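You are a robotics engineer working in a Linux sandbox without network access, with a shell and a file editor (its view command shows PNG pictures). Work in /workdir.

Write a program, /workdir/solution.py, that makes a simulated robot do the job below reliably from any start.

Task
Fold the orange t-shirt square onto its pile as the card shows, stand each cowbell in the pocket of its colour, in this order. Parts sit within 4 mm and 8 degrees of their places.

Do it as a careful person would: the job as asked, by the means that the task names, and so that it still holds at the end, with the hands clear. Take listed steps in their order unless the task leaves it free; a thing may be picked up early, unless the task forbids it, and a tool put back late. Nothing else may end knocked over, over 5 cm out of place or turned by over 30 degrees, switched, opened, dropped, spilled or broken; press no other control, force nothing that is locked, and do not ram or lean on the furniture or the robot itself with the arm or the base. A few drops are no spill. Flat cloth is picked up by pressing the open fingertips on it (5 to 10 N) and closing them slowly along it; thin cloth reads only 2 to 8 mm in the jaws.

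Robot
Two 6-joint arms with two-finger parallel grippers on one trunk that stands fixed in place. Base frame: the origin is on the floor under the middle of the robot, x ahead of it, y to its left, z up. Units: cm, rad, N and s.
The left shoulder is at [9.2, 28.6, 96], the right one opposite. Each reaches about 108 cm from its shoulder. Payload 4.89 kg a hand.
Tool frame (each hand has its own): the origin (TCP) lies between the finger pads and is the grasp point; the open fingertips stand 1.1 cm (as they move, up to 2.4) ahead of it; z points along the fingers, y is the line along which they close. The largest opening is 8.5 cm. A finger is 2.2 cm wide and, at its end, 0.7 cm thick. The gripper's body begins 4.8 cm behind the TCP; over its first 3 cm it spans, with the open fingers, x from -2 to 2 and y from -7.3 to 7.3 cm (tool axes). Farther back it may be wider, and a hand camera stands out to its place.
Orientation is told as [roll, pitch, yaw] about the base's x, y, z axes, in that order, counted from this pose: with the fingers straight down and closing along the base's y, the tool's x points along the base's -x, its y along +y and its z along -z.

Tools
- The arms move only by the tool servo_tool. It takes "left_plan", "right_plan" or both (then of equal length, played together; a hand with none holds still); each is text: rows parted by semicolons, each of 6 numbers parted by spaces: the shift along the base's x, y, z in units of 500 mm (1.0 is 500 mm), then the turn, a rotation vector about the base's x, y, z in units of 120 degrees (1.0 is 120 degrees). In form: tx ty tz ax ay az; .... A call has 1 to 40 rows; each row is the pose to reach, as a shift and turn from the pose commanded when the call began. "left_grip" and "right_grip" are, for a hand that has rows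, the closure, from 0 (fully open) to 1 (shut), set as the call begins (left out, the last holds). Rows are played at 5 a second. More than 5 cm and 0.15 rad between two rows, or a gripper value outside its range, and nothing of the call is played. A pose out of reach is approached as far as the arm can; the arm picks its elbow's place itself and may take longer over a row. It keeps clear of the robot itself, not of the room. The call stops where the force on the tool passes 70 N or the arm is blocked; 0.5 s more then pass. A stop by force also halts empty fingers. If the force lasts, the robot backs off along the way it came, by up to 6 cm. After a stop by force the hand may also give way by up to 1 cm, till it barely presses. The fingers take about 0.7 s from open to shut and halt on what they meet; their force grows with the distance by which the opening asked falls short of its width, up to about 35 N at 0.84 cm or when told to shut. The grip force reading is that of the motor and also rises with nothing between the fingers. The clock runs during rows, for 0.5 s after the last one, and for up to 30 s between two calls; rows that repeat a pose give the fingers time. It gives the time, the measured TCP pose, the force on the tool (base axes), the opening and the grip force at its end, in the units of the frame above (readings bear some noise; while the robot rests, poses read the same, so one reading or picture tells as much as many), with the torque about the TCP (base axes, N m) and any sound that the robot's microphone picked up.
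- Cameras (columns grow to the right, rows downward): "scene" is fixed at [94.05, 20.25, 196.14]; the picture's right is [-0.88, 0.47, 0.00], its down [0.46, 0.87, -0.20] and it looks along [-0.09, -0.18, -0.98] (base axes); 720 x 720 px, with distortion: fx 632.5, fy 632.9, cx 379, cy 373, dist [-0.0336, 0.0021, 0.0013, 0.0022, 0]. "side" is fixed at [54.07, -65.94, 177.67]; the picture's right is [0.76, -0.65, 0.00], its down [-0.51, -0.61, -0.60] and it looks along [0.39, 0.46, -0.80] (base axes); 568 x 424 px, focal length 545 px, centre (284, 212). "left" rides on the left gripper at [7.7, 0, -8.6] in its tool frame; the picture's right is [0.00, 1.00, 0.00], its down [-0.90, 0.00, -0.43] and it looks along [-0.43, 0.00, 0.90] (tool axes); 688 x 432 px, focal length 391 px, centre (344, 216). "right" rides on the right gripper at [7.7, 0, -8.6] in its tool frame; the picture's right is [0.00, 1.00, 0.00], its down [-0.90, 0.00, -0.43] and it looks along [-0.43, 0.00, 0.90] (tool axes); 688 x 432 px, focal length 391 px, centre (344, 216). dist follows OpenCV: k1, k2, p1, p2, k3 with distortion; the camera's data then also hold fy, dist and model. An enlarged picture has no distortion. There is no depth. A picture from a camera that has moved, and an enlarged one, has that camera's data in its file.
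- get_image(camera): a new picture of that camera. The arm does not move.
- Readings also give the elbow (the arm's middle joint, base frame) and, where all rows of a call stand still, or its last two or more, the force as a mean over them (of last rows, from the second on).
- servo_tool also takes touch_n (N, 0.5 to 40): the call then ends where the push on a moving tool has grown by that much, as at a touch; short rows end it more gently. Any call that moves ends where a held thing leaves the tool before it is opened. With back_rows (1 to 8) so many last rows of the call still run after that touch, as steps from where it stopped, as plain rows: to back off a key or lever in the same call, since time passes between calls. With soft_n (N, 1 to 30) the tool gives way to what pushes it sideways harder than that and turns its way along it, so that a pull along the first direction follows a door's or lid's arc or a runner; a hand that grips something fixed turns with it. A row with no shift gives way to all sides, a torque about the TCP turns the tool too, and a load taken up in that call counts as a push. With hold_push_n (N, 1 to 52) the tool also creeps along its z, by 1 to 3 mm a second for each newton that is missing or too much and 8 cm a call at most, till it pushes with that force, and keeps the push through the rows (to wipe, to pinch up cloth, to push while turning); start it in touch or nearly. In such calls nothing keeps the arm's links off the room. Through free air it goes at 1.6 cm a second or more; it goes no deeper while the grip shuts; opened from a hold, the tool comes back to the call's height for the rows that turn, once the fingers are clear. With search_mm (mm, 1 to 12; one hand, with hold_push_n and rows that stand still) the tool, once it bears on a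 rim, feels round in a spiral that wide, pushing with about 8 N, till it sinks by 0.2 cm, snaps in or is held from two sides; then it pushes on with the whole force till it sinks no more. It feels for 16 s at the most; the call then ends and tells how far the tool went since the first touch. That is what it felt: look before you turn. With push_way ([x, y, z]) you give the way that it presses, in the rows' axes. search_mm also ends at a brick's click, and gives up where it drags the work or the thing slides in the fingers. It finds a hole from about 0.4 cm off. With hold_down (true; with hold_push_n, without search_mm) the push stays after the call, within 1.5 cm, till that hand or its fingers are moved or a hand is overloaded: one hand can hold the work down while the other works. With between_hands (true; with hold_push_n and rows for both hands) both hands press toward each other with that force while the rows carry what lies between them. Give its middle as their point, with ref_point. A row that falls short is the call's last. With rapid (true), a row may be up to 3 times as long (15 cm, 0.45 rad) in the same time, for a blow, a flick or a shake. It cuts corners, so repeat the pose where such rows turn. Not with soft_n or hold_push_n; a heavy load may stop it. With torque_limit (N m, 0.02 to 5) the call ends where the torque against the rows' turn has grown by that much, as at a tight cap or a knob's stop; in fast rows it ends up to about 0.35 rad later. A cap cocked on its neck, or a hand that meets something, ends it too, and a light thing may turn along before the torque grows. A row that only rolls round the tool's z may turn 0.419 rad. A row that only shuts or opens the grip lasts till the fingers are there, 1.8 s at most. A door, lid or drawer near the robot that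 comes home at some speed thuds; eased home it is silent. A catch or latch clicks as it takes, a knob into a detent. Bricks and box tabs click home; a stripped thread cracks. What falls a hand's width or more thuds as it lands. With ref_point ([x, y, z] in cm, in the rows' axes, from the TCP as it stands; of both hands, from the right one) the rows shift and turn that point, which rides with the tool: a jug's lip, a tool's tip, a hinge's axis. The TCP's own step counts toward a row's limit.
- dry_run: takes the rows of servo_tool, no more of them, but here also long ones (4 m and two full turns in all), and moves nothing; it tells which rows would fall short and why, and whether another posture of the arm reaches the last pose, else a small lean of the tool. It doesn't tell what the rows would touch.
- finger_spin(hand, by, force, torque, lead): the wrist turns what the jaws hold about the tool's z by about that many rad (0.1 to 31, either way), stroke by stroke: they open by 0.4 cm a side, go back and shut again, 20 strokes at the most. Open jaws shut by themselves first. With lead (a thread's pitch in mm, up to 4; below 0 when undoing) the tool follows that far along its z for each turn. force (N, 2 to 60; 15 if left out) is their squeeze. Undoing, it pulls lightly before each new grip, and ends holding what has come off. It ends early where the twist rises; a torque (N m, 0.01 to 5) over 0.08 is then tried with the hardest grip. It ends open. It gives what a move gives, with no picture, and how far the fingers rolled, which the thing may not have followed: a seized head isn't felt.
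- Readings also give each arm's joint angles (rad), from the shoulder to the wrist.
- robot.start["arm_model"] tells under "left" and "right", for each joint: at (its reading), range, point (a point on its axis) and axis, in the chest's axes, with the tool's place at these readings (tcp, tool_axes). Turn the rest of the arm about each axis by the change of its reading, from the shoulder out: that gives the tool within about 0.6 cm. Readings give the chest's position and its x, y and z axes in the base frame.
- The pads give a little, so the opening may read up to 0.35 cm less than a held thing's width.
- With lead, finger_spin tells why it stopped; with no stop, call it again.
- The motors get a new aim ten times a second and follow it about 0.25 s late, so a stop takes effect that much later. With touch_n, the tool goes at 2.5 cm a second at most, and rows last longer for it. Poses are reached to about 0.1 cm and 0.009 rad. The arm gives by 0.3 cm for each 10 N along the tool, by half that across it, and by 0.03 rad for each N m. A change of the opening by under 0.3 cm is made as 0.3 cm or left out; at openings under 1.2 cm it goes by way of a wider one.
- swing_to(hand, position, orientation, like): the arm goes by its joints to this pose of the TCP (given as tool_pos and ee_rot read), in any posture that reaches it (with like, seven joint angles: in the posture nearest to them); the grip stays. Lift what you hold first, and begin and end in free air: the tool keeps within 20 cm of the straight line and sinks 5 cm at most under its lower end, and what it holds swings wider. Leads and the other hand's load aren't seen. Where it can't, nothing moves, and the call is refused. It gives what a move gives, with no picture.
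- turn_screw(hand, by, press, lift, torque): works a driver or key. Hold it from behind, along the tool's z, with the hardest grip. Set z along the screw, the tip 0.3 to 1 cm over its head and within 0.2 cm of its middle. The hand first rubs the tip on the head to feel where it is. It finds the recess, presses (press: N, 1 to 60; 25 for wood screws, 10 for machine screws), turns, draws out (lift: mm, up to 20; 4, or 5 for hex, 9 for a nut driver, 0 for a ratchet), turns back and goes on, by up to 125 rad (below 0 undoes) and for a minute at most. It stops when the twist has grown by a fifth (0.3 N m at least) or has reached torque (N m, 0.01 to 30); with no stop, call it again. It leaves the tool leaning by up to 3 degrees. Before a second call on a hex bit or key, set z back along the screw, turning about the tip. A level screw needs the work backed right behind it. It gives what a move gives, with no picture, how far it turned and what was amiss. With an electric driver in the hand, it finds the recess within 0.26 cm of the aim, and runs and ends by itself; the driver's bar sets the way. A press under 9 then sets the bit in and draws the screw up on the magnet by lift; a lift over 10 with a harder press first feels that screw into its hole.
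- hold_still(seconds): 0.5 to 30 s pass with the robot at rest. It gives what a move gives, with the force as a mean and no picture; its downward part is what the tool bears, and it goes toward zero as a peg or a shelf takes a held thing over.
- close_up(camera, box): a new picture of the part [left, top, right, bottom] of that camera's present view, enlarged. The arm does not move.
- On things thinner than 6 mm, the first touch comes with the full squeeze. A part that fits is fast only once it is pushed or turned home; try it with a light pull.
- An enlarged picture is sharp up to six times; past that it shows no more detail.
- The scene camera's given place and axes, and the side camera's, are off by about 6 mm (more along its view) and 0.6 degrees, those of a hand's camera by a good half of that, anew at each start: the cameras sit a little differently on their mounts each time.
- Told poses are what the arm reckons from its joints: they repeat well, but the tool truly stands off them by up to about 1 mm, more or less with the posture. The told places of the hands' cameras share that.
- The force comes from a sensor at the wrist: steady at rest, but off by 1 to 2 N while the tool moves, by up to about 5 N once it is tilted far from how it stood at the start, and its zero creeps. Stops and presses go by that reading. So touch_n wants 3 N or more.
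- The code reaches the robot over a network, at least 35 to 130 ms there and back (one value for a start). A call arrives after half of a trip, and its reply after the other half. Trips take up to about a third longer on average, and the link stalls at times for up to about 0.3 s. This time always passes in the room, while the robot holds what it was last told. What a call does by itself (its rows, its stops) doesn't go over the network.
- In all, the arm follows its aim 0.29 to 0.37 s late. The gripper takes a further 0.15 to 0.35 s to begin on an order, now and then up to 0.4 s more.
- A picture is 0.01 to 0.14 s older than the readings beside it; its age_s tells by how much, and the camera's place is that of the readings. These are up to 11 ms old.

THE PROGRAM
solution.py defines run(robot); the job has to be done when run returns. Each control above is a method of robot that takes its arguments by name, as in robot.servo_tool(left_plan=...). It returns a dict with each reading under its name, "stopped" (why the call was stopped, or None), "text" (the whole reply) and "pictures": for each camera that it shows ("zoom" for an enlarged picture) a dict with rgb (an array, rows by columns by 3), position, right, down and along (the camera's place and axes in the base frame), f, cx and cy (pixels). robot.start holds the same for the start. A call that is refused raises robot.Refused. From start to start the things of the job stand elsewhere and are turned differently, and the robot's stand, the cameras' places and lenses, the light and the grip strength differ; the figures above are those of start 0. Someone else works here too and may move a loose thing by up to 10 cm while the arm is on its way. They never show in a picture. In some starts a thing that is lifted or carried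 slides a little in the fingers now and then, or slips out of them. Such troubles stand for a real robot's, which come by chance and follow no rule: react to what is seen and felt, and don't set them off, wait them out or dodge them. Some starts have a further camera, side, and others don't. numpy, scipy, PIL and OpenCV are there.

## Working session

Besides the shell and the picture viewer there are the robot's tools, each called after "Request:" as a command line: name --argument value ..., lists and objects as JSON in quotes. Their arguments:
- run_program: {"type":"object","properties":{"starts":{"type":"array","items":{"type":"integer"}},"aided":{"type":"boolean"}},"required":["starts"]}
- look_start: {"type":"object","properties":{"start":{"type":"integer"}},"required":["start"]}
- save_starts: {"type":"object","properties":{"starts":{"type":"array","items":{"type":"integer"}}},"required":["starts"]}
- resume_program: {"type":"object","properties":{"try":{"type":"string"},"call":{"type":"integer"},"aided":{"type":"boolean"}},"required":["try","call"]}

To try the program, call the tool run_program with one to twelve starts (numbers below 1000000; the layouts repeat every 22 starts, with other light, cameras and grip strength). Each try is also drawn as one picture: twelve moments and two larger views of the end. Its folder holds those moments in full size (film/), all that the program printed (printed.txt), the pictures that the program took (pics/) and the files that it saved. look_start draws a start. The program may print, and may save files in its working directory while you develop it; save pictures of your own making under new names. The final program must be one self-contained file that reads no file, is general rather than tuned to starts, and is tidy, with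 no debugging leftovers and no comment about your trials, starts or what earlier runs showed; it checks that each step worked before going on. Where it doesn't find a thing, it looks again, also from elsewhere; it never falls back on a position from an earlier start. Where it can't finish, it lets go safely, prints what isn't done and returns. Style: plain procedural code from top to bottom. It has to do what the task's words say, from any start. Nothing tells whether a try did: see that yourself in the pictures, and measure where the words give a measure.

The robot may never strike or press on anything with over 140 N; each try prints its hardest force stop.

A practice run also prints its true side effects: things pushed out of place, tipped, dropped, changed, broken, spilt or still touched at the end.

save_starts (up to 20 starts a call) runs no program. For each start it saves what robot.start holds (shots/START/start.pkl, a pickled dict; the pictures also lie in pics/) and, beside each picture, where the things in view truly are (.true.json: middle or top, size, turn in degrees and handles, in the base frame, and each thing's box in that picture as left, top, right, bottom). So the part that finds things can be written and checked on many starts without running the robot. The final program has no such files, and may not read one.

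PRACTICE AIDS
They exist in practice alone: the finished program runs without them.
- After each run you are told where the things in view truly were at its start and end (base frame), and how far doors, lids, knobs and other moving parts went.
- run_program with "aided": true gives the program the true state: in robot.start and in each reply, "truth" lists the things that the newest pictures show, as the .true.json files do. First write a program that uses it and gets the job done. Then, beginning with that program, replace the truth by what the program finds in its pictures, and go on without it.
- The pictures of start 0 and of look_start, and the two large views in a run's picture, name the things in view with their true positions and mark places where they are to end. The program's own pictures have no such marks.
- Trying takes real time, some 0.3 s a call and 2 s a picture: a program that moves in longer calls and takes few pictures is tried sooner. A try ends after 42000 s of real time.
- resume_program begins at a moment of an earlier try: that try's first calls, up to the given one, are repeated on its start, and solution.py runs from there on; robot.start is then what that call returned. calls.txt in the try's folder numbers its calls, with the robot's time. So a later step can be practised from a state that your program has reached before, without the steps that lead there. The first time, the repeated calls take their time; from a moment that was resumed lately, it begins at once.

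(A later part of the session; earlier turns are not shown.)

```bash
cd /workdir && cat src/e_shirt.py
```

```text
# ---------------------------------------------------------------- pinching cloth

def level_grips(hand, tips, turn):
    """Ways to get the fingertips to a place, the cheapest first: leaned so that both stay about level, swung round if need be."""
    level, outward = bearing(np.cross(turn[:, 1], UP)), bearing(tips - state["shoulder"][hand])
    ways = []
    for swing, lean, tilt in itertools.product(range(-75, 76, 15), range(-72, 73, 6), (0, 6)):
        option = leaning(tilt, outward) @ about_z(swing) @ leaning(lean, level) @ turn
        if lean_of(option) < 50 and reaches(hand, tips_at(tips, tips[2], option), 1.3):
            ways.append((abs(swing) + abs(lean) / 2 + 3 * tilt + max(0, lean_of(option) - max(25, lean_of(turn))), option))
    return sorted(ways, key=lambda way: way[0])[:40]


def pinch_poses(grasps, widths):
    """The poses nearest to the wished-for grasps that the arms reach without meeting each other."""
    choices = itertools.product(*(level_grips(hand, *grasp) for hand, grasp in grasps.items()))
    for choice in sorted(choices, key=lambda ways: sum(way[0] for way in ways)):
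        poses = {hand: tips_at(tips, tips[2] + 0.011 * lean_of(turn), turn, widths[hand])
                 for (hand, (tips, _)), (_, turn) in zip(grasps.items(), choice)}
        if least_gap([poses, {hand: raised(pose, 11) for hand, pose in poses.items()}]) > 3.1:
            return poses
    raise Trouble("the shirt lies out of reach")


def pinch(grasps, widths):
    """Presses open fingertips on the cloth and shuts them. A grasp is the point on the cloth and the hand's turn."""
    widths = dict(zip(grasps, widths))
    poses = pinch_poses(grasps, widths)
    travel({hand: shifted(pose, UP * 6) for hand, pose in poses.items()}, widths, hold=2)
    free = {hand: push_up(hand) for hand in poses}
    move_through([{hand: shifted(pose, UP * 1.5) for hand, pose in poses.items()}, poses], step=3, hold=2)
    for last in (False, False, False, True):
        lack = {hand: 7.0 - (push_up(hand) - free[hand]) for hand in poses}
        poses = {hand: shifted(pose, -UP * 0.03 * lack[hand]) for hand, pose in poses.items()}
        if last or max(lack.values()) < 5.5:
            break
        move_through([poses], hold=2)
    play({hand: [backed(pose, (tips_ahead(0) - tips_ahead(widths[hand])) * share) for share in (0.25, 0.5, 0.75, 1)]
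          for hand, pose in poses.items()}, dict.fromkeys(poses, 0.0))
    if max(opening(hand) for hand in poses) > 0.9:
        set_fingers(dict.fromkeys(poses, 0.0))
    if holds_cloth(poses):
        return True
    let_go(poses)
    return False


def holds_cloth(hands):
    return min(opening(hand) for hand in hands) >= 0.1


def let_go(hands, width=3.0):
    """Opens the fingers a little and draws them off the cloth."""
    play({hand: [shifted(state["aim"][hand], UP * 0.06 * row) for row in (1, 2, 3)] for hand in hands}, dict.fromkeys(hands, width))
    move_through([{hand: shifted(backed(state["aim"][hand], 4), UP * rise) for hand in hands} for rise in (2, 8)])


def draw_cloth(stations, step, hold=1):
    """Carries the held cloth through stations. If it is lost on the way, the hands take the rest back and let go."""
    start = {hand: state["aim"][hand] for hand in stations[0]}
    if move_through(stations, step=step, hold=hold) and holds_cloth(start):
        return True
    passed = np.argmin([sum(np.linalg.norm(station[hand][0] - state["aim"][hand][0]) for hand in start) for station in stations])
    move_through([*stations[:passed][::-1], {hand: shifted(pose, UP) for hand, pose in start.items()}], step=step)
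    let_go(start)
    return False


def fold_over(ends, flips, step=3.0, flatness=0.5):
    """Carries the held cloth in an arch to these points and lets go. The hands tip over with it, as far as they have room."""
    def arch(hand, flip):
        start, turn = tips_of(state["aim"][hand]), state["aim"][hand][1]
        way = ends[hand] - start
        while flip > 0 and lean_of(leaning(flip, bearing(-way)) @ turn) > 48:
            flip -= 3
        return [tips_at(start + way * share, start[2] + way[2] * share + 0.3 * (1 - share)
                        + 0.35 * np.linalg.norm(way) * abs(np.sin(np.pi * share)) ** flatness, leaning(flip * share, bearing(-way)) @ turn)
                for share in (0.04, 0.12, 0.25, 0.5, 0.75, 0.88, 0.96, 1.0)]

    options = [[dict(zip(ends, pair)) for pair in zip(*map(arch, ends, np.multiply(flips, shares)))]
               for shares in ((1, 1), (1, 0.5), (0.5, 1), (1, 0), (0, 1), (0, 0))]
    if not draw_cloth(max(options, key=lambda stations: min(4.0, least_gap(stations[3:]))), step):
        return False
    let_go(ends)
    return True


# ---------------------------------------------------------------- the folding frame
# The shirt is folded in a frame of its own, given as origin and axes: x runs in from the table's edge, and y along
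# that edge from the shirt's middle toward its hem. The frame is a mirrored one where the hem lies to the right.

def hands_in(frame):
    """The hand on the hem's side and the hand on the collar's side."""
    return HANDS if np.linalg.det(frame[1]) > 0 else HANDS[::-1]


def table_point(frame, x, y, height=0.0):
    return frame[0] + frame[1] @ (x, y, height)


def placed(frame, pair):
    """A pair of poses in a folding frame, that on the hem's side first, as the hands' poses in the table's frame."""
    return {hand: (table_point(frame, *position), frame[1] @ turn * (1, np.linalg.det(frame[1]), 1))
            for hand, (position, turn) in zip(hands_in(frame), pair)}


def turned(yaw, forward=0.0, left=0.0):
    """Fingers closing across the bearing yaw, leaned to the left and then away from the table's edge."""
    return leaning(forward, 0) @ leaning(left, 90) @ grip_turn(yaw)


def look_at_shirt(frame, middle, half, height, distance=50):
    """The shirt's outline in a frame; it is sought from higher up and by the other hand if need be."""
    middle = table_point(frame, *middle)[:2]
    hand = nearer_hand(middle)
    for hand, more in ((hand, 0), (hand, 8), (HANDS[hand == "left"], 4)):
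        outline = shirt_outline(look(middle, distance + more, 12, bearing(frame[1][:, 0]), hand), middle, half + 2 * more, height)
        if outline is not None:
            return (outline - frame[0][:2]) @ frame[1][:2, :2]
    raise Trouble("the shirt cannot be found")


def check_size(outline, least, most, stage):
    size = np.ptp(outline, axis=0)
    if np.any(size < least) or np.any(size > most):
        raise Trouble("the shirt has not come to lie " + stage)


def edge_line(outline, axis, sign, low, high):
    """The straight line along one side of an outline, as its coordinate on an axis by the other coordinate."""
    marks = np.arange(low, high, 0.5)
    near = np.abs(outline[:, 1 - axis] - marks[:, None]) < 0.3
    kept = near.any(1)
    if kept.sum() < 6:
        raise Trouble("the shirt doesn't lie as it should")
    values = sign * np.where(near, sign * outline[:, axis], -np.inf).max(1)
    for _ in range(3):
        line = np.poly1d(np.polyfit(marks[kept], values[kept], 1))
        misses = np.abs(values - line(marks))
        kept = misses < max(0.3, np.percentile(misses[kept], 85))
    return line


def extreme(outline, toward):
    """The middle of the part of an outline that lies farthest toward a bearing."""
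    ahead = outline @ heading(toward)
    return outline[ahead > ahead.max() - 0.4].mean(0)


# ---------------------------------------------------------------- folding

TUNE = {"depth": 3.3, "over": 1.5, "tip": 40, "slack": 0.5, "first tip": 8, "collar": 0.5, "press": 18}


def spread_shirt(frame):
    """Lifts the heap by a sleeve and the other shoulder, and draws it over the table's edge so that it lies open."""
    def both(x, height, half, forward, inward=10):
        return placed(frame, [tips_at((x, side * half), height, turned(-90 * side, forward, -inward * side)) for side in (1, -1)])

    for _ in range(4):
        middle = state["heap"].mean(0)
        heap = shirt_outline(look(middle, 38, 8, hand="right"), middle, 22, 0.8)
        if heap is None or np.linalg.norm(heap.mean(0) - middle) > 5:
            survey_cloth()
            continue
        sleeve, shoulder = heap_ends(heap)
        axis = bearing(shoulder - sleeve)
        grasps = {"left": ((*sleeve, 0.1) + about_z(axis) @ (2.2, -2.1, 0), grip_turn(axis - 3.5, 15)),
                  "right": ((*shoulder, 0.15) + about_z(axis) @ (-1.3, 1.0, 0), grip_turn(axis + 138.5, 15))}
        if pinch(grasps, (5.0, 5.0)) and draw_cloth([
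                {hand: shifted(state["aim"][hand], UP * 18) for hand in HANDS}, both(8, 34, 22, 0, 20), both(-6, 32, 22, 0), both(-5, 24, 22, 0),
                both(12, 16, 22, 0), both(29, 11, 22, 20), both(29, 8, 21, 25), both(22, 1, 20, 25)], 4.2, 0):
            let_go(HANDS, 3.5)
            del state["heap"]
            return
    raise Trouble("the shirt cannot be picked up")


def lay_face_down(frame, front):
    """Lifts the shirt by one side, lays it face down along the table's edge and folds that side in, at x = front."""
    def held(pair):
        """A hand whose wrist would roll too far on the way holds the cloth the other way round."""
        return {hand: (position, turn @ about_z(180 * (abs(wrap(bearing(-frame[1][:, 1]) - bearing(frame[0] - state["shoulder"][hand]))) > 135)))
                for hand, (position, turn) in placed(frame, pair).items()}

    def both(beyond, height, forward):
        """Both hands at this height; at beyond = 0 the crease lies in its place."""
        return held([tips_at((front + beyond - flap, 1 + half * side), height, turned(-90, forward)) for flap, side in zip(flaps, (1, -1))])

    for attempt in range(3):
        outline = look_at_shirt(frame, (18, 0), 30, 0.4)
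        check_size(outline, (22, 38), (46, 54), "spread out")
        collar = outline[outline[:, 0] > outline[:, 0].max() - 2.5, 1]
        out = np.clip((collar.max() + collar.min()) / 2, -2, 2) + 15
        hem = extreme(outline[outline[:, 0] < outline[:, 0].min() + 9], 135) + (1.4 + 0.3 * attempt, -0.7 - 0.3 * attempt)
        shoulder = np.array([edge_line(outline, 0, 1, out - 3, out + 2)(out) - 1.8 - 0.4 * attempt, out])
        flaps, half = (4.9, 3.5), 19.5
        if not pinch(held([((*hem, 0.05), grip_turn(0, 33)), ((*shoulder, -0.05), grip_turn(0, 12))]), (3.5, 4.5)):
            continue
        stations = [{hand: shifted(state["aim"][hand], UP * 10) for hand in HANDS}]
        for share, height, spread in ((0.25, 23, 15), (0.6, 36, 16.5), (1.0, 44, 17)):
            middle = (hem + shoulder) / 2 * (1 - share) + np.array([18, 1]) * share
            apart, turn = spread * heading(180 - 90 * share), grip_turn(-90 * share)
            stations.append(held([tips_at(middle + apart, height, leaning(25 * (1 - share), 0) @ turn),
                                  tips_at(middle - apart, height, leaning(20 * (1 - share), 45) @ turn)]))
        if not draw_cloth(stations + [both(15.6, 44, 0), both(37.6, 43, 55)], 4.1, 2):
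            continue
        half += np.clip((4.0 - tension()) / 8, -1.3, 0.4)
        stations = [both(*station) for station in ((37.6, 43, 55), (38.6, 34.5, 55), (21.6, 17, 45), (4, 4, 45), (0, 1.3, 45))]
        ends = [table_point(frame, front + flaps[0], half - 0.3, 1.3), table_point(frame, front + flaps[1], 1 - half, 1.3)]
        if draw_cloth(stations, 4.1, 0) and fold_over(dict(zip(hands_in(frame), ends)), (85, 85), 2.0):
            return
    raise Trouble("the spread shirt cannot be picked up")


def fold_far_side(frame):
    """Folds the far side and its sleeve in, by the hem's corner and the sleeve's tip."""
    for attempt in range(3):
        outline = look_at_shirt(frame, (18, 0), 30, 0.4)
        check_size(outline, (25, 39), (40, 51), "face down with one side folded in")
        collar, hem = outline[:, 1].min(), outline[:, 1].max()
        near = edge_line(outline, 0, -1, collar + 9, hem - 3)
        side = edge_line(outline, 0, 1, hem - 14, hem - 4.5)(hem - 2.5)
        hem = edge_line(outline, 1, 1, side - 13, side - 1.5)
        inset = 0.75 + 0.4 * attempt
        corner, tip = np.array([side - inset, hem(side - 1) - 1.3]), extreme(outline, 0) - (inset, 0)
        grasps = placed(frame, [((*corner, 0.0), grip_turn(-90)), ((*tip, -0.05), grip_turn(90))])
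        if not pinch(grasps, (3.5, 3.5)):
            continue
        ends = {}
        for hand, place in zip(grasps, (corner, tip)):
            closing = frame[1][:, :2].T @ state["aim"][hand][1][:, 1]
            held = place - 1.75 * closing * np.sign(closing[0]) - (0.5 * abs(closing[1]), 0)
            x = 2 * (near(held[1]) + FOLDED[1] - 0.8) - held[0] - 0.6
            ends[hand] = table_point(frame, x, held[1] + (place is corner) * (hem(x) - hem(side - 1)) / 2, 1.4)
        if fold_over(ends, (45, 45)):
            return
    raise Trouble("the shirt's far side cannot be picked up")


def fold_in_half(frame):
    """Brings collar and hem together with the collar on top, which turns the print up."""
    def strain(pair):
        """How badly the way to the hem suits the arms when the hands take the collar's corners in this order."""
        stations = [placed(frame, [tips_at((x, y + shift), 0, turn) for (x, y, _), turn in pair]) for shift in (0, 20, 40)]
        return max(extra_lean(hand, station[hand]) for station in stations for hand in HANDS) + 8 * max(0, 4 - least_gap(stations))

    for attempt in range(4):
        outline = look_at_shirt(frame, (13, 0), 28, 0.6, 46)
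        check_size(outline, (14, 39), (24, 51), "in a strip")
        collar, hem = outline[:, 1].min(), outline[:, 1].max()
        near, far = edge_line(outline, 0, -1, collar + 9, hem - 3), edge_line(outline, 0, 1, collar + 16, hem - 3)
        middle, width = (near + far) / 2, 4.2 + 0.3 * attempt
        corners = [((x, outline[np.abs(outline[:, 0] - x) < 1.1, 1].min() - 0.7 + width / 2, 0.1), leaning(7, 90) @ grip_turn(0, lean))
                   for x, lean in ((far(collar + 3) - 1.9, 8), (near(collar + 3) + 2.6 + 0.3 * attempt, 38))]
        pair = min(corners, corners[::-1], key=strain)
        if not pinch(placed(frame, pair), (width, width)):
            continue
        ends = {}
        for hand, ((x, y, _), _) in zip(hands_in(frame), pair):
            end = hem - TUNE["collar"] - (y + width / 2 - collar)
            ends[hand] = table_point(frame, x + middle(end) - middle(y), end, 2.4)
        if fold_over(ends, (42, 42), flatness=0.8):
            return
    raise Trouble("the shirt's collar cannot be picked up")


# ---------------------------------------------------------------- onto the pile

def find_pile(height=PILE_HEIGHT):
    for distance in (42, 54):
        middle = state["pile"][0]
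        pile = pile_rectangle(look(middle, distance, 8, hand="right"), middle, height)
        if pile is not None:
            state["pile"] = pile
            if np.linalg.norm(pile[0] - middle) < 5:
                return
    if pile is None:
        raise Trouble("the pile cannot be found")


def slide_pile(goal, height):
    """Presses the right hand's open fingertips on the pile, slides it along the table and sees where it has got to."""
    for _ in range(3):
        middle = state["pile"][0]
        if np.linalg.norm(goal - middle) < 1.5:
            return
        outward = bearing(middle + goal - 2 * state["shoulder"]["right"][:2])
        places = [place - 2 * heading(outward) for place in (middle, goal)]
        turns = [grip_turn(outward, lean) for lean in range(0, 52, 3)]
        turn = next((turn for turn in turns if all(reaches("right", tips_at(place, height, turn, OPEN)) for place in places)), None)
        if turn is None:
            raise Trouble("the pile is out of reach")
        travel({"right": tips_at(places[0], height + 3, turn, OPEN)}, {"right": OPEN})
        if not move("right", [tips_at(places[0], PILE_HEIGHT - 1, turn, OPEN)], step=0.5, touch_n=7):
            here = state["aim"]["right"]
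            slid = shifted(here, np.append(goal - middle + 0.4 * unit(goal - middle), 0))
            move("right", [here] * 6 + [slid], step=1.8, hold=1, hold_push_n=TUNE["press"], push_way=[0, 0, -1])
            state["pile"] = goal, *state["pile"][1:]
        move("right", [shifted(state["aim"]["right"], UP * 8)], step=2)
        find_pile(height)
    if np.linalg.norm(goal - state["pile"][0]) > 4.0:
        raise Trouble("the pile does not slide to where it should")


def holding(grips, lying, ahead, height, tip_over):
    """Both hands with the folded shirt. The grips are places and turns in the frame of a shirt that lies so."""
    middle, yaw = lying[:2]
    return {hand: tips_at(middle + about_z(yaw)[:2, :2] @ (place + (ahead, 0)), height, leaning(tip_over, yaw) @ about_z(yaw) @ turn)
            for hand, (place, turn) in grips.items()}


def way_to_pile(grips, packet, pile):
    """The stations that take the folded shirt up by its fold and round, and those that lay it on the pile, open end first."""
    length = packet[2][0] - np.mean([place[0] for place, _ in grips.values()])
    clear, tip_over = PILE_HEIGHT + length + 2.5, TUNE["tip"]
    lift = [holding(grips, packet, *station) for station in ((0, 3, 5), (2, 10, 0), (4, clear, 0))]
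    for share in (0.25, 0.5, 0.75, 1.0):
        lying = packet[0] + (pile[0] - packet[0]) * share, packet[1] + wrap(pile[1] - packet[1]) * share
        lift.append(holding(grips, lying, 4 + (length + TUNE["over"] - 4) * share ** 2, clear, tip_over * share ** 2))
    lay = [holding(grips, pile, ahead, PILE_HEIGHT + height, tip_over) for ahead, height in (
        (length + TUNE["over"], length), (length + TUNE["over"] - 2, length - 3), (0.5 * length + 1, 0.5 * length - 0.5), (2.5, 3.2), (-TUNE["slack"], 1.9))]
    return lift, lay


def choose_grips(places, packet, pile):
    """The strain on the arms, and the grips at these places on the fold, for the hands' leans that suit the way best."""
    def stations(grips):
        lift, lay = way_to_pile(grips, packet, pile)
        return [holding(grips, packet, -2, 0.3, 8), *lift[2::2], lay[-1]]

    def strain(hand, grip):
        poses = [station[hand] for station in stations({hand: grip})]
        rolls = np.array([posture(hand, pose)[1] for pose in poses])
        twisted = np.abs(rolls).max() > 160 or np.abs(np.diff(rolls)).max() > 120
        return 99 * twisted + sum(max(0, 1.5 - posture(hand, pose)[0]) for pose in poses) + lean_of(grip[1]) / 40

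    options = []
    for hand, place in places.items():
        grips = [(place, leaning(lean, -90 * SIDE[hand]) @ grip_turn(yaw)) for lean in (-10, 0, 12, 24, 36) for yaw in (90, -90)]
        options.append([(strain(hand, grip), grip) for grip in grips])
    best = (np.inf,)
    for (left_strain, left), (right_strain, right) in sorted(itertools.product(*options), key=lambda pair: pair[0][0] + pair[1][0]):
        if left_strain + right_strain < best[0]:
            grips = {"left": left, "right": right}
            best = min(best, (left_strain + right_strain + 4 * max(0, 4.2 - least_gap(stations(grips))), grips), key=lambda way: way[0])
    return best


def pile_berth(packet):
    """The place to which the pile is slid, clear of the folded shirt, for both hands to reach it."""
    home, yaw, half = state["pile"]
    room = packet[0] - 2 * heading(packet[1]), packet[1], packet[2] + (4.0, 2.0)
    nearest = np.array([1.2 - box(np.zeros(2), yaw, half, 0)[:, 0].min(), home[1]])
    while to_rectangle(slab(nearest + (0, 0.5), yaw, half, 0)[:, :2], *room).min() > 0 and nearest[1] < packet[0][1]:
        nearest += (0, 0.5)
    places = {hand: np.array([3.3 - packet[2][0], (packet[2][1] - 2.2) * side]) for hand, side in SIDE.items()}
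    berths = np.linspace(nearest, home, 9)[:5]
    strains = np.array([choose_grips(places, packet, (berth, yaw))[0] for berth in berths])
    return berths[strains < strains.min() + 0.4][-1]


def see_packet(middle, yaw):
    """Notes the folded shirt's rectangle, and returns its outline in that: x points to the collar."""
    outline = look_at_shirt((np.zeros(3), np.eye(3)), middle, 20, 1.0, 42)
    middle, yaw, _ = state["packet"] = rectangle_of(outline, yaw)
    outline = (outline - middle) @ about_z(yaw)[:2, :2]
    check_size(outline, FOLDED - 4, FOLDED + 6, "folded in half")
    return outline


def lift_onto_pile():
    """Pinches the folded shirt at both ends of its fold, lifts it so that it hangs, and lays it on the pile."""
    for attempt in range(3):
        outline = see_packet(*state["packet"][:2])
        packet, depth = state["packet"], TUNE["depth"] + 0.5 * attempt
        fold = edge_line(outline, 0, -1, 3 - packet[2][1], packet[2][1] - 3)
        places = {}
        for hand, side in SIDE.items():
            across = edge_line(outline, 1, side, fold(0) + 2, fold(0) + 9)(fold(0) + 3) - 2.2 * side
            places[hand] = np.array([fold(across) + depth, across])
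        grips, width = choose_grips(places, packet, state["pile"])[1], depth + 0.8
        if pinch({hand: (tips_of(pose), pose[1]) for hand, pose in holding(grips, packet, -width / 2, 0.15, TUNE["first tip"]).items()}, (width, width)):
            lift, lay = way_to_pile(grips, packet, state["pile"])
            if draw_cloth(lift, 2.6, 3) and draw_cloth(lay, 1.6):
                let_go(HANDS)
                del state["packet"]
                return
    raise Trouble("the folded shirt cannot be lifted onto its pile")


def overhang():
    """How far the stack stands out beyond the pile's own edges: at the collar, the left, the fold and the right."""
    middle, yaw, half = state["pile"]
    view = plan_view(look(middle, 42, 8, hand="right"), middle, 30, PILE_HEIGHT + 0.5, 5)
    parts = blobs(opened(cloth_mask(view), 7), 1)
    if not parts:
        raise Trouble("the pile cannot be found")
    local = (outline_of(view, parts[0]) - middle) @ about_z(yaw)[:2, :2]
    return np.concatenate([local.max(0) - half, -local.min(0) - half])


def put_on_pile(frame):
    """Fetches the pile to where both hands reach it, lays the folded shirt on it and slides it back."""
    see_packet(table_point(frame, 12, 10)[:2], bearing(frame[1][:, 1]))
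    find_pile()
    home = state["pile"][0]
    slide_pile(pile_berth(state["packet"]), PILE_HEIGHT)
    lift_onto_pile()
    out = overhang().max()
    slide_pile(home, PILE_HEIGHT + 2)
    if out > 2.5:
        print("Not done well: the shirt stands out over its pile by %.1f cm." % out)
```

```bash
cd /workdir && cat src/f_run.py src/z_dev.py src/x_log.py src/x_full.py src/x_pile.py dl.py; cat mock2.py
```

```text
# ---------------------------------------------------------------- the job

def folding_frame(line, mirror):
    return np.array([0.0, line, 0.0]), np.diag([1.0, mirror, 1.0])


def choose_workplace():
    """The folding frame in which the arms reach all parts of the shirt best, and the crease's distance from the edge."""
    mirror = -1 if bearing(state["axes"][0]) < -20 else 1

    def strain(line):
        frame = folding_frame(line, mirror)
        hem, neck = ((state["shoulder"][hand] - frame[0]) @ frame[1][:, :2] for hand in hands_in(frame))

        def beyond(shoulder, x, y, gain=0):
            """How far a place lies out of reach for a hand that gains so much by leaning along x."""
            return max(0.0, np.hypot(max(0, abs(x - shoulder[0]) - gain), y - shoulder[1]) - 91)

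        collar = min(beyond(hem, 18, -21, 3) + beyond(neck, 4, 18, 12) + beyond(hem, 18, 18, 3),
                     1 + beyond(hem, 4, -21, 12) + beyond(neck, 18, 18, 7) + beyond(neck, 18, -21, 3))
        return beyond(neck, 27, 17, 9) + beyond(hem, 27, 21) / 2 + beyond(neck, 35, -9) / 3 + collar + abs(hem[1] + neck[1]) / 40

    def cost(line):
        """Besides the folding: the left arm's stretch to the fetched pile, and the room left for the board."""
        berth = box(np.array([15, line - 27 + 8 * mirror]), state["pile"][1], (12, 7), 0)[:2, :2]
        stretch = np.linalg.norm(berth - state["shoulder"]["left"][:2], axis=1).max()
        return strain(line) + max(0.0, stretch - 105) + max(0.0, line + 54) / 3

    line = min(np.arange(box(*state["pile"], 0)[:, 1].max() + 28, -29, 0.5), key=cost)
    return folding_frame(line, mirror), 2.6 if strain(line) < 3.5 else 1.8


def fold_shirt():
    frame, front = choose_workplace()
    clear_area((table_point(frame, 14, 0)[:2] - (0, 14.5), 0.0, np.array([24, 40])))
    spread_shirt(folding_frame(frame[0][1], 1))
    lay_face_down(frame, front)
    fold_far_side(frame)
    fold_in_half(frame)
    put_on_pile(frame)


def begin(robot):
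    state.clear()
    state.update(robot=robot, reply=robot.start, tint={}, mount={}, bells={}, seated=set(), astray=set())


def run(robot):
    begin(robot)
    steps = [("finding the things", first_survey), ("folding the shirt onto its pile", fold_shirt),
             ("putting the board back", put_board_back), ("standing the cowbells in their pockets", seat_bells)]
    try:
        while steps:
            steps[0][1]()
            del steps[0]
    except (Trouble, robot.Refused) as trouble:
        print("Stopped, because %s. Not done: %s." % (trouble, "; ".join(name for name, _ in steps)))
    try:
        shut = [hand for hand in HANDS if opening(hand) < 2.5]
        if shut:
            let_go(shut)
        travel({})
    except (Trouble, robot.Refused) as trouble:
        print("The arms are not back at rest, because %s." % trouble)

# ================================================================ dev only
import os, sys, time, pickle, traceback, builtins
LOG = open('log.txt', 'a')
DEV = {'n': 0, 't0': time.time(), 'shots': [], 'truth': {}, 'img': 0}
def log(*a):
    LOG.write(' '.join(str(np.round(x, 2).tolist()) if isinstance(x, (np.ndarray, float, np.floating)) else str(x) for x in a) + '\n'); LOG.flush()
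def print(*a):
    log('PRINT', *a); builtins.print(*a)
def which(): return int(os.getcwd().split('start')[-1].split('_')[0])
def callers():
    f = sys._getframe(2); out = []
    while f:
        n = f.f_code.co_name
        if n in ('run', 'run_core'): break
        if n not in ('call', 'play', 'move', 'move_through', '<genexpr>', '<dictcomp>', '<listcomp>', '<lambda>', 'take', 'take_core', 'wrapped'): out.append(n)
        f = f.f_back
    return '<'.join(out[:3])
def note_truth(r):
    t = r.get('truth')
    if t:
        if isinstance(t, dict): t = t['things']
        DEV['last_truth'] = t
        for x in t:
            n = x['name']
            if 'folded' in n: n = 'pile%d' % (x['centre'][2] > 76)
            DEV['truth'][n] = x
def tf(p): return (state['axes'].T @ (np.array([p[0], p[1], p[2] if len(p) > 2 else 74.]) - state['origin']))
def true(name):
    t = DEV['truth'][name]; return tf(t['centre']), t.get('yaw', 0) - bearing(state['axes'][:, 0]), t.get('tilt', 0)
class Proxy:
    def __init__(s, r): s.r = r; s.start = r.start; s.Refused = r.Refused; note_truth(r.start)
    def __getattr__(s, name):
        def call(**k):
            try: r = getattr(s.r, name)(**k)
            except s.r.Refused as e:
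                log('REFUSED', callers(), str(e)[:300])
                if 'push_way' not in k: raise
                del k['push_way']; r = getattr(s.r, name)(**k)
            DEV['n'] += 1; note_truth(r)
            if name in ('servo_tool', 'hold_still'):
                keep = state['reply']; state['reply'] = r
                hs = [h for h in HANDS if h + '_plan' in k] or HANDS
                extra = [l[:140] for l in r['text'].splitlines() if any(w in l for w in ('reach', 'clear', 'short', 'sound', 'body', 'heard'))]
                log('%03d' % DEV['n'], callers(), 't=%.1f' % r['time'], 'real=%d' % (time.time() - DEV['t0']), ('STOP ' + str(r['stopped'])[:50]) if r['stopped'] else '', extra or '',
                    *['| %s %s F%s w%.2f g%.0f' % (h[0], np.round(tips_of(measured(h), min(8.5, max(0, opening(h)))), 1).tolist(), np.round(r[h + '_contact_force'], 1).tolist(), opening(h), r[h + '_finger_force']) for h in hs])
                state['reply'] = keep
            return r
        return call
take_core = take
def take(camera, *a, **k):
    shot = take_core(camera, *a, **k) if camera in HANDS else in_table_frame(state['robot'].get_image(camera=camera)['pictures'][camera], camera); DEV['shot'] = shot
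    DEV['shots'].append(dict(n=DEV['n'], by=callers(), tag=DEV.get('tag'), shot={k: v for k, v in shot.items() if k != 'rgb'}, truth=dict(DEV['truth']), origin=state['origin'], axes=state['axes'],
                             tint=dict(state['tint']), mount=dict(state['mount']), reply={k: v for k, v in state['reply'].items() if k not in ('pictures', 'truth', 'text')}))
    pickle.dump(DEV['shots'], open('shots.pkl', 'wb'))
    return shot
def draw(name, view, marks=(), lines=()):
    o = view['rgb'].copy(); p0 = view['places'][0, 0]; sc = view['scale']
    P = lambda q: (int(round((q[1] - p0[1]) * sc)), int(round((q[0] - p0[0]) * sc)))
    for L in lines:
        cv2.polylines(o, [np.array([P(q) for q in L], np.int32)], True, (0, 255, 0), 1)
    for q in marks: cv2.circle(o, P(q), 3, (255, 0, 255), -1)
    o = np.ascontiguousarray(o[::-1, ::-1]); H, W = o.shape[:2]
    for g in range(-150, 100, 5):
        u, v = W - 1 - P((g, g))[0], H - 1 - P((g, g))[1]
        cv2.line(o, (u, H - 7), (u, H), (255, 255, 255), 1); cv2.line(o, (0, v), (7, v), (255, 255, 255), 1)
        if g % 10 == 0: cv2.putText(o, str(g), (u - 10, H - 10), 0, 0.35, (255, 255, 255), 1); cv2.putText(o, str(g), (9, v + 4), 0, 0.35, (255, 255, 255), 1)
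    DEV['img'] += 1; cv2.imwrite('s%02d_%s.jpg' % (DEV['img'], name), o[..., ::-1])

def wrap_log(name, show):
    f = globals()[name]
    def wrapped(*a, **k):
        r = f(*a, **k)
        try: show(r, *a, **k)
        except Exception as e: log('showfail', name, repr(e))
        return r
    globals()[name] = wrapped
def tb(c):
    try: return true(c + ' cowbell')
    except KeyError: return np.full(3, np.nan), 0, 0
wrap_log('survey', lambda r, *a: log('SURVEY board', state['board'][0], state['board'][1], *['%s%s%s' % (c[:3], np.round(bell_place(p), 1).tolist(), '' if stands(p) else ' LYING') for c, p in state['bells'].items()], 'seated', len(state['seated'])))
wrap_log('choose_workplace', lambda r: log('WORKPLACE', r[0][0][1], np.linalg.det(r[0][1]), r[1], 'pile', *state['pile'], TUNE))
wrap_log('carry_bell', lambda r, c, *a, **k: log('CARRIED', c, r, k))
wrap_log('lower_bell', lambda r, *a: log('LOWER', r))
wrap_log('pick_bell', lambda r, c, g: log('PICK', c, None if r is None else (r[0], round(lean_of(r[1][1])), r[2], np.round(bell_place(r[3]), 1).tolist())))
def show_held(r, shot, hand, exp):
    c = min(COLOURS, key=lambda c: np.linalg.norm(tb(c)[0] - r[0] - 2.9 * UP)); t = tb(c); R = measured(hand)[1]
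    log('HELD', c, 'fit-exp', (r[0] - exp[0]) @ R, 'swing', np.degrees(Rotation.from_matrix(R.T @ r[1] @ exp[1].T @ R).as_rotvec()[1]), 'true-exp', (t[0] - exp[0] - 2.9 * exp[1][:, 2]) @ R, 'tilt', t[2],
        'true-fit', (t[0] - r[0] - 2.9 * r[1][:, 2]) @ R, 'board true-fit', (true('prize board')[0][:2] - state['board'][0]) @ R[:2] if 'prize board' in DEV['truth'] else '')
wrap_log('held_bell', show_held)
wrap_log('check_pockets', lambda r: log('CHECK', r, sorted(state['seated'])))

def shirt_truth():
    t = DEV['truth'].get('orange t-shirt')
    return '' if t is None else str({k: np.round(tf(v) if np.ndim(v) == 1 and len(v) == 3 and k != 'size' else [tf(q) for q in v] if np.ndim(v) == 2 else v, 1).tolist() for k, v in t.items() if k not in ('name', 'box') and not isinstance(v, (str, dict))})
def shirt_size():
    t = DEV['truth'].get('orange t-shirt')
    return '' if t is None else str(t.get('size'))
def pile_truth():
    return ' '.join('%s %s %.0f' % (n, np.round(true(n)[0], 1).tolist(), wrap(true(n)[1] + 90, 180)) for n in ('pile0', 'pile1') if n in DEV['truth'])
def keep_marks(r, grasps, widths):
    if DEV['shots']: DEV['shots'][-1].setdefault('marks', []).extend([(h, np.array(grasps[h][0])[:2], r[h][1], widths[h]) for h in r]); pickle.dump(DEV['shots'], open('shots.pkl', 'wb'))
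wrap_log('pinch_poses', keep_marks)
wrap_log('pinch', lambda r, grasps, widths: log('PINCH', callers(), r, *['%s %s lean %.0f w%.2f' % (h[0], np.round(g[0], 1).tolist(), lean_of(state['aim'][h][1]), opening(h)) for h, g in grasps.items()]))
def keep_outline(r, *a, **k):
    DEV['shots'][-1]['outline'] = r; DEV['shots'][-1]['args'] = a[1:]; pickle.dump(DEV['shots'], open('shots.pkl', 'wb'))
wrap_log('shirt_outline', keep_outline)
wrap_log('look_at_shirt', lambda r, *a, **k: log('SHIRT', callers(), 'x', r[:, 0].min(), r[:, 0].max(), 'y', r[:, 1].min(), r[:, 1].max(), 'area', cv2.contourArea(r.astype(np.float32)), 'rect', *rectangle_of(r), 'TRUE', shirt_size()))
wrap_log('find_pile', lambda r, *a: log('PILE', *state['pile'], pile_truth()))
wrap_log('overhang', lambda r: log('OVERHANG', r, pile_truth(), shirt_truth()))
wrap_log('slide_pile', lambda r, goal, h: log('SLIDEPILE', goal, *state['pile'], pile_truth(), shirt_size()))
wrap_log('see_packet', lambda r, *a: log('PACKET', *state['packet']))
wrap_log('pile_berth', lambda r, *a: log('BERTH', r))
wrap_log('choose_grips', lambda r, *a: 'lift_onto_pile' in [f.name for f in traceback.extract_stack()] and log('GRIPS', r[0], *['%s %s lean %d cam %d' % (h[0], np.round(p, 1).tolist(), lean_of(t) * -np.sign(t[1, 2]) * SIDE[h], bearing(t[:, 0])) for h, (p, t) in r[1].items()]))
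wrap_log('tension', lambda r: log('TENSION', r))
wrap_log('drag_bell', lambda r, c: log('DRAGBELL', c, r))
wrap_log('set_aside', lambda r, c, *a: log('ASIDE', c, r))

VAR = {1628: {}, 1629: {'depth': 2.6, 'first tip': 10}, 1630: {'depth': 4.0}, 1633: {'over': 3.5, 'press': 25}, 1635: {'tip': 22, 'over': 3.0}, 1636: {'first tip': 13, 'over': 0, 'press': 14},
       1638: {'tip': 25}, 1647: {'first tip': 12}}
def peek(place, yaw, hand=None, distance=36, slant=58):
    DEV['tag'] = 'peek'
    try: look(place, distance, slant, yaw, hand)
    except Trouble: log('peek failed')
    DEV['tag'] = None
def after(name, fn):
    f = globals()[name]
    def wrapped(*a): r = f(*a); fn(r, *a); return r
    globals()[name] = wrapped
def snap(*cams):
    DEV['tag'] = 'snap'
    for c in cams:
        if c in state['robot'].start['pictures']: take(c)
    DEV['tag'] = None
def in_(name): return name in [f.name for f in traceback.extract_stack()]
after('draw_cloth', lambda r, *a: in_('lift_onto_pile') and snap('scene', 'side', 'left', 'right'))
after('lift_onto_pile', lambda r: peek(state['pile'][0], None, 'right', 34, 55))
after('put_on_pile', lambda r, frame: peek(state['pile'][0], None, 'right', 34, 50))
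run_core = run
def run(robot):
    TUNE.update(VAR.get(which(), {}))
    try: run_core(Proxy(robot))
    except Exception: log(traceback.format_exc())
    log('END', pile_truth(), shirt_truth())

def drag(shift, press, step, wait):
    middle = state["pile"][0]; goal = middle + shift
    outward = bearing(middle + goal - 2 * state["shoulder"]["right"][:2])
    places = [place - 2 * heading(outward) for place in (middle, goal)]
    turn = next((t for t in [grip_turn(outward, lean) for lean in range(0, 52, 3)] if all(reaches("right", tips_at(place, 4, t, OPEN)) for place in places)), None)
    travel({"right": tips_at(places[0], 7, turn, OPEN)}, {"right": OPEN})
    move("right", [tips_at(places[0], PILE_HEIGHT - 1, turn, OPEN)], step=0.5, touch_n=7)
    here = state["aim"]["right"]
    if wait < 0:
        play({"right": [here] * -wait}, hold_push_n=press, push_way=[0, 0, -1]); here = state["aim"]["right"]; wait = 2
    play({"right": [here] * wait + rows_through([{"right": shifted(here, (*shift, 0))}], step)["right"]}, hold_push_n=press, push_way=[0, 0, -1])
    move("right", [shifted(state["aim"]["right"], UP * 8)], step=2)
    state["pile"] = goal, *state["pile"][1:]
    a = [true(n) for n in ('pile0', 'pile1')]; find_pile(); b = [true(n) for n in ('pile0', 'pile1')]
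    log('DRAG', press, step, wait, 'lean', round(lean_of(turn)), np.array(shift), 'moved', *[(y[0] - x[0])[:2] for x, y in zip(a, b)], 'turned', *[wrap(y[1] - x[1], 180) for x, y in zip(a, b)])
def run(robot):
    robot = Proxy(robot); state.clear(); state.update(robot=robot, reply=robot.start, tint={}, mount={}, bells={}, seated=set())
    press, step, wait = [(10, 1.5, 6), (15, 1.5, 6), (22, 1.5, 6), (30, 1.5, 6), (15, 0.7, 6), (22, 0.7, 6), (22, 2.5, 6), (15, 1.5, -6), (22, 1.5, -6), (22, 1.5, 3), (15, 1.5, 10), (22, 1.5, 6)][VAR.index(which())]
    try:
        first_survey(); find_pile()
        d = np.array([0., -11.]) if state['pile'][0][1] > -96 and abs(bearing(state['axes'][0])) < 20 else np.array([-3., 4.])
        drag(d, press, step, wait); drag(-d, press, step, wait)
        if d[1] > 0: drag(np.array([0., -8.]), press, step, wait)
    except Exception: log(traceback.format_exc())
VAR = [1607, 1612, 1613, 1614, 1616, 1617, 1624, 1625, 1626, 1627, 1611, 1619]
import sys,glob,pickle,numpy as np,cv2,os
sys.path.insert(0,'/workdir')
from dev_util import tile,save
def core(*parts):
    G={}; exec(compile(''.join(open('/workdir/src/'+p).read() for p in parts),'core','exec'),G); return G
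def shots(pat,tag=None,by=None):
    for d in sorted(glob.glob('/workdir/runs/'+pat)):
        if not os.path.exists(d+'/shots.pkl'): continue
        files=[f for f in sorted(glob.glob(d+'/pics/*.png'),key=lambda f:int(os.path.basename(f).split('_')[0])) if not os.path.basename(f).startswith('000_')]
        for i,s in enumerate(pickle.load(open(d+'/shots.pkl','rb'))):
            if tag and not (s['tag'] or '').startswith(tag): continue
            if by and by not in s['by']: continue
            f=files[i:i+1]
            if not f: continue
            s['shot']['rgb']=cv2.imread(f[0])[...,::-1].copy(); s['dir']=d; s['start']=int(d.split('start')[-1].split('_')[0]); s['file']=f[0]
            yield s
def tru(s,name):
    t=s['truth'][name]; return s['axes'].T@(np.array(t['centre'])-s['origin']),t.get('yaw',0)-np.degrees(np.arctan2(s['axes'][1,0],s['axes'][0,0])),t.get('tilt',0)
def label(im,t): im=np.ascontiguousarray(im); cv2.putText(im,str(t),(3,13),0,.45,(255,255,0),1); return im
def setup(G,s,cal={}):
    """put the core's state to that of a saved shot; returns the shot, calibrated"""
    st=G['state']; st.clear(); h=s['shot']['camera']
    st.update(origin=s['origin'],axes=s['axes'],reply=s['reply'],tint=dict(s['tint']),mount=dict(s['mount']))
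    G['set_frame'](s['origin'][:2],G['bearing'](s['axes'][:,0]))
    pic=dict(s['shot']); pic['position']=s['axes']@pic['position']+s['origin']
    for n in('right','down','along'): pic[n]=s['axes']@pic[n]
    if h!='scene' and h not in s['mount']:
        k=(s['dir'],h)
        if k not in cal:
            sv=[x for x in shots(os.path.basename(s['dir'])) if x['shot']['camera']==h]; sv=sv[-1] if s['start']%22==16 and h=='left' else sv[0]
            p2=dict(sv['shot'])
            for n in('right','down','along'): p2[n]=sv['axes']@p2[n]
            st['reply']=sv['reply']; G['note_mount'](h,p2); G['note_tint'](sv['shot'],(30,-60),(28,58)); cal[k]=(st['mount'][h],st['tint'][h]); st['reply']=s['reply']
        st['mount'][h],st['tint'][h]=cal[k]
    return G['in_table_frame'](pic,h)
"""offline audit with idealised perception: python3 mock2.py [-v] [-b] starts"""
import sys,os,time,traceback,numpy as np,cv2
from mock import Mock,K,R0,Rot
from dev_util import load,tile,save
PARTS='a_base b_see c_find d_things e_shirt f_run'.split()
if '-d' in sys.argv: PARTS+=['z_dev','x_log','x_full']; os.makedirs('/workdir/tmp/mock_start5',exist_ok=True); os.chdir('/workdir/tmp/mock_start5'); open('log.txt','w')
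def dense(P): 
    P=np.array(P+P[:1],float); r=np.concatenate([[0],np.cumsum(np.linalg.norm(np.diff(P,axis=0),axis=1))]); t=np.arange(0,r[-1],.15); return np.stack([np.interp(t,r,P[:,i]) for i in(0,1)],1)
def go(k,verbose,bells_only):
    G={}; exec(compile(''.join(open('/workdir/src/%s.py'%p).read() for p in PARTS),'core','exec'),G); st=G['state']; m=Mock(k); T=m.T; g=type('g',(),G)
    W={}; ev=[]
    def tf(n): t=T[n]; return (st['axes'].T@(np.array(t['centre'])-st['origin']))[:2],t['yaw']-g.bearing(st['axes'][:,0]) if 'yaw' in t else 0
    def init():
        if W: return
        W['board']=tf('prize board'); W['home']=W['board']; W['bells']={c:g.bell_pose(*tf(c+' cowbell')) for c in g.COLOURS}; W['bells0']=dict(W['bells']); W['heap']=tf('orange t-shirt')[0]; W['held']=None; W['stage']=0
        PILES={0:(19,-99,14),3:(15,-98,-7),4:(21,-101,-2),5:(15,-97,9),6:(18,-92,15),7:(18,-95,-22),9:(18,-100,0),13:(22,-89,20),14:(20,-85,5),15:(18,-102,0),16:(20,-88,0),17:(20,-95,0),19:(18,-94,29),21:(18,-91,0)}
        n=[n for n in T if 'folded' in n]; W['pile']=(tf(n[0])[0],g.wrap(tf(n[0])[1]+90,180),np.array([10.9,9.1])) if n else (np.array(PILES[k%22][:2],float),PILES[k%22][2],np.array([10.9,9.1]))
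    def inview(sh,p): uv=g.pixels(sh,np.array([*p,2.])); return 15<uv[0]<673 and 15<uv[1]<(420 if abs(uv[0]-344)<110 else 265)
    def spot_board(sh): init(); return W['board'] if inview(sh,W['board'][0]) else None
    def near(p): return min(W['bells'],key=lambda c:np.linalg.norm(g.bell_place(W['bells'][c])-p))
    G.update(note_mount=lambda *a:None,table_edge=(lambda f:lambda v,a:f(v,a) if 'left' not in st['tint'] and 'right' not in st['tint'] else (0.,0.))(G['table_edge']),spot_board=spot_board,fit_board=lambda *a:W['board'],pocket_colours=lambda *a:list(g.COLOURS),
      spot_bell=lambda sh,c,*a:(1,W['bells'][c]) if inview(sh,g.bell_place(W['bells'][c])) else (0,None),spot_bell_on_board=lambda *a:(0,None),fit_bell=lambda sh,p,*a:(1,W['bells'][near(p)]),bell_colour=lambda sh,pose:near(g.bell_place(pose)),held_bell=lambda sh,h,e:e,
      pile_rectangle=lambda *a:W['pile'],overhang=lambda *a:np.zeros(4))
    nt=G['note_tint']; G['note_tint']=lambda sh,*a:nt(sh,*a) if sh['camera']=='scene' else st['tint'].update({sh['camera']:0})
    circle=lambda c,r:np.array([c+r*g.heading(a) for a in range(0,360,4)])
    G['cloth_bodies']=lambda sh:[dense(g.box(*W['pile'],0)[:,:2].tolist()),circle(W['heap'],9)]
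    th={0:0,3:4,4:41,8:26,10:-2,11:-5,13:9,14:37,16:10,18:38,19:15,21:20}.get(k%22,20)
    G['heap_ends']=lambda o:(W['heap']+12*g.heading(90+th),W['heap']+11*g.heading(th-83))
    def shirt(sh,middle,half,h):
        s=W['stage']
        if s==0: return circle(W['heap'],10)
        fr,F=W['line']; tb=lambda P:P@fr[1][:2,:2].T+fr[0][:2]
        if s==1: return tb(dense([(4,15.5),(21,16),(22,22),(28,17),(32,7),(34,6),(33,0),(34,-6),(32,-7),(28,-17),(22,-22),(21,-16),(4,-16.5)]))
        if s==2: return tb(dense([(0,22),(25,22),(25.5,-2),(30,-2),(33.5,-9),(23,-18),(14,-21),(2,-21),(0,-18)])+(F,0))
        if s==3: return tb(dense([(0,22),(17.5,22),(17.5,-18),(14,-21),(3,-21),(0,-18)])+(F,0))
        if s==4: return tb(dense([(0,22),(18.5,22),(18.5,0),(0,0)])+(F,0))
    G['shirt_outline']=shirt
    def after(name,fn):
        f=G[name]
        def w(*a,**kw): r=f(*a,**kw); fn(r,*a); return r
        G[name]=w
    for i,n in enumerate(['spread_shirt','lay_face_down','fold_far_side','fold_in_half']): after(n,lambda r,*a,i=i:W.update(stage=i+1))
    def grips(r,places,packet,pile):
        if 'lift_onto_pile' in [f.name for f in traceback.extract_stack()]:
            W['turned']=pile[:2]; ev.append('GRIPS strain %.1f pile %s %.0f '%(r[0],np.round(pile[0]).tolist(),pile[1])+' '.join('%s lean %d cam %d'%(h[0],g.lean_of(t)*-np.sign(t[1,2])*g.SIDE[h],g.bearing(t[:,0])) for h,(p,t) in r[1].items()))
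    after('choose_grips',grips)
    after('choose_workplace',lambda r:(W.update(line=r),ev.append('line %.1f m%d front %.1f'%(r[0][0][1],np.linalg.det(r[0][1]),r[1]))))
    after('clear_area',lambda r,*a:W.update(cleared=(W['board'],dict(W['bells'])),area=a[0]))
    after('carry_bell',lambda r,c,*a:ev.append(c[:2]+('' if r else '!')))
    after('slide_board',lambda r,goal:ev.append('board'))
    after('pinch_poses',lambda r,gr,w:ev.append('P'+'/'.join('%s%d'%(h[0],g.lean_of(x[1]))+('>%d,%d'%(g.lean_of(r[h][1]),g.wrap(g.bearing(r[h][1][:,1])-g.bearing(x[1][:,1]))) if g.angle_between(x,r[h])>1 else '') for h,x in gr.items())))
    sp=G['slide_pile']
    def sp2(goal,h):
        if np.linalg.norm(goal-W['pile'][0])>=1.5: ev.append('PILE%s'%np.round(goal-W['pile'][0]).tolist()); W['pile']=(goal,*W['pile'][1:])
        return sp(goal,h)
    G['slide_pile']=sp2
    servo=m.servo_tool
    def pose(h): p,R=m.P[h]; return st['axes'].T@(p-st['origin']),st['axes'].T@R@R0
    def servo2(**kw):
        before={h:pose(h) for h in m.P}; w0=dict(m.w); servo(**kw); stopped=None
        for h in m.P:
            H=W.get('held')
            if 'touch_n' in kw and 'slide_pile' in [f.name for f in traceback.extract_stack()]: stopped='touch'
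            if H and H[0]==h:
                if m.w[h]>H[2]+.2 and h+'_grip' in kw: W['held']=None
                else:
                    m.w[h]=H[2]
                    if H[1]=='board':
                        b=g.carried((np.array([*W['board'][0],0]),g.about_z(W['board'][1])),before[h],pose(h)); W['board']=(b[0][:2],W['board'][1]+g.wrap(g.bearing(b[1][:,0])-W['board'][1]))
                    else:
                        b=g.carried(W['bells'][H[1]],before[h],pose(h)); fl=1.8 if g.to_rectangle(b[0][:2],*W['board'],g.BOARD_HALF)<0 else 0
                        if b[0][2]<fl-.01: m.P[h]=(m.P[h][0]+[0,0,fl-b[0][2]],m.P[h][1]); b=g.shifted(b,g.UP*(fl-b[0][2])); stopped='touch'
                        W['bells'][H[1]]=b
            elif W and m.w[h]<w0[h]-.5:
                p=pose(h)[0]; c=near(p[:2]); caller=[f.name for f in traceback.extract_stack()]
                if 'pick_bell' in caller and p[2]<7: W['held']=(h,c,2.0 if w0[h]<5 else 3.0); m.w[h]=W['held'][2]
                elif 'slide_board' in caller and p[2]<4: W['held']=(h,'board',6.5); m.w[h]=6.5
        return m.rep(stopped=stopped,**{h+'_contact_force':[0,0,7. if g.tips_of(pose(h))[2]<1.5 else 0] for h in m.P})
    m.servo_tool=servo2
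    if bells_only:
        for n in('spread_shirt','lay_face_down','fold_far_side','fold_in_half','put_on_pile'): G[n]=lambda *a:st.pop('heap',0)
    t=time.time(); err=''
    G['print']=lambda *a:ev.append('PRINT '+' '.join(map(str,a)))
    try: G['run'](m)
    except Exception as e: err=repr(e) if isinstance(e,G['Trouble']) else traceback.format_exc()[-700:]
    print('== %d sim %.0f s, %d calls, cpu %.0f:'%(k,m.t,m.n,time.time()-t),' '.join(ev),err)
    for i in m.issues[:(99 if verbose else 5)]: print('     ',i[:150])
    im=np.full((240,400,3),60,np.uint8); P=lambda q:(np.stack([10-np.asarray(q)[...,1],72-np.asarray(q)[...,0]],-1)*3).astype(np.int32)
    poly=lambda q,c:cv2.polylines(im,[P(q)],True,c,1)
    poly(g.box((34,-61),0,(34,61),0),(200,200,200)); poly(g.box(*W['pile'],0),(255,128,0)); poly(circle(W['heap'],10),(255,128,0)); poly(g.box(*W['home'],g.BOARD_HALF,0),(120,120,120))
    if 'area' in W: poly(g.box(*W['area'],0),(0,200,0))
    b,bs=W.get('cleared',(W['board'],W['bells'])); poly(g.box(*b,g.BOARD_HALF,0),(255,255,0))
    for c in bs: poly(circle(g.bell_place(bs[c]),1.7),(255,255,255)); poly([g.bell_place(bs[c]),g.bell_place(W['bells0'][c])],(120,120,255))
    if 'turned' in W: poly(g.box(*W['turned'],(11,9),0),(255,0,255))
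    cv2.putText(im,str(k),(5,15),0,.5,(255,255,0)); return im
if __name__=='__main__':
    A=sys.argv[1:]; save('/workdir/tmp/a.jpg',tile([go(int(k),'-v' in A,'-b' in A) for k in A if k[0]!='-'],5))
```

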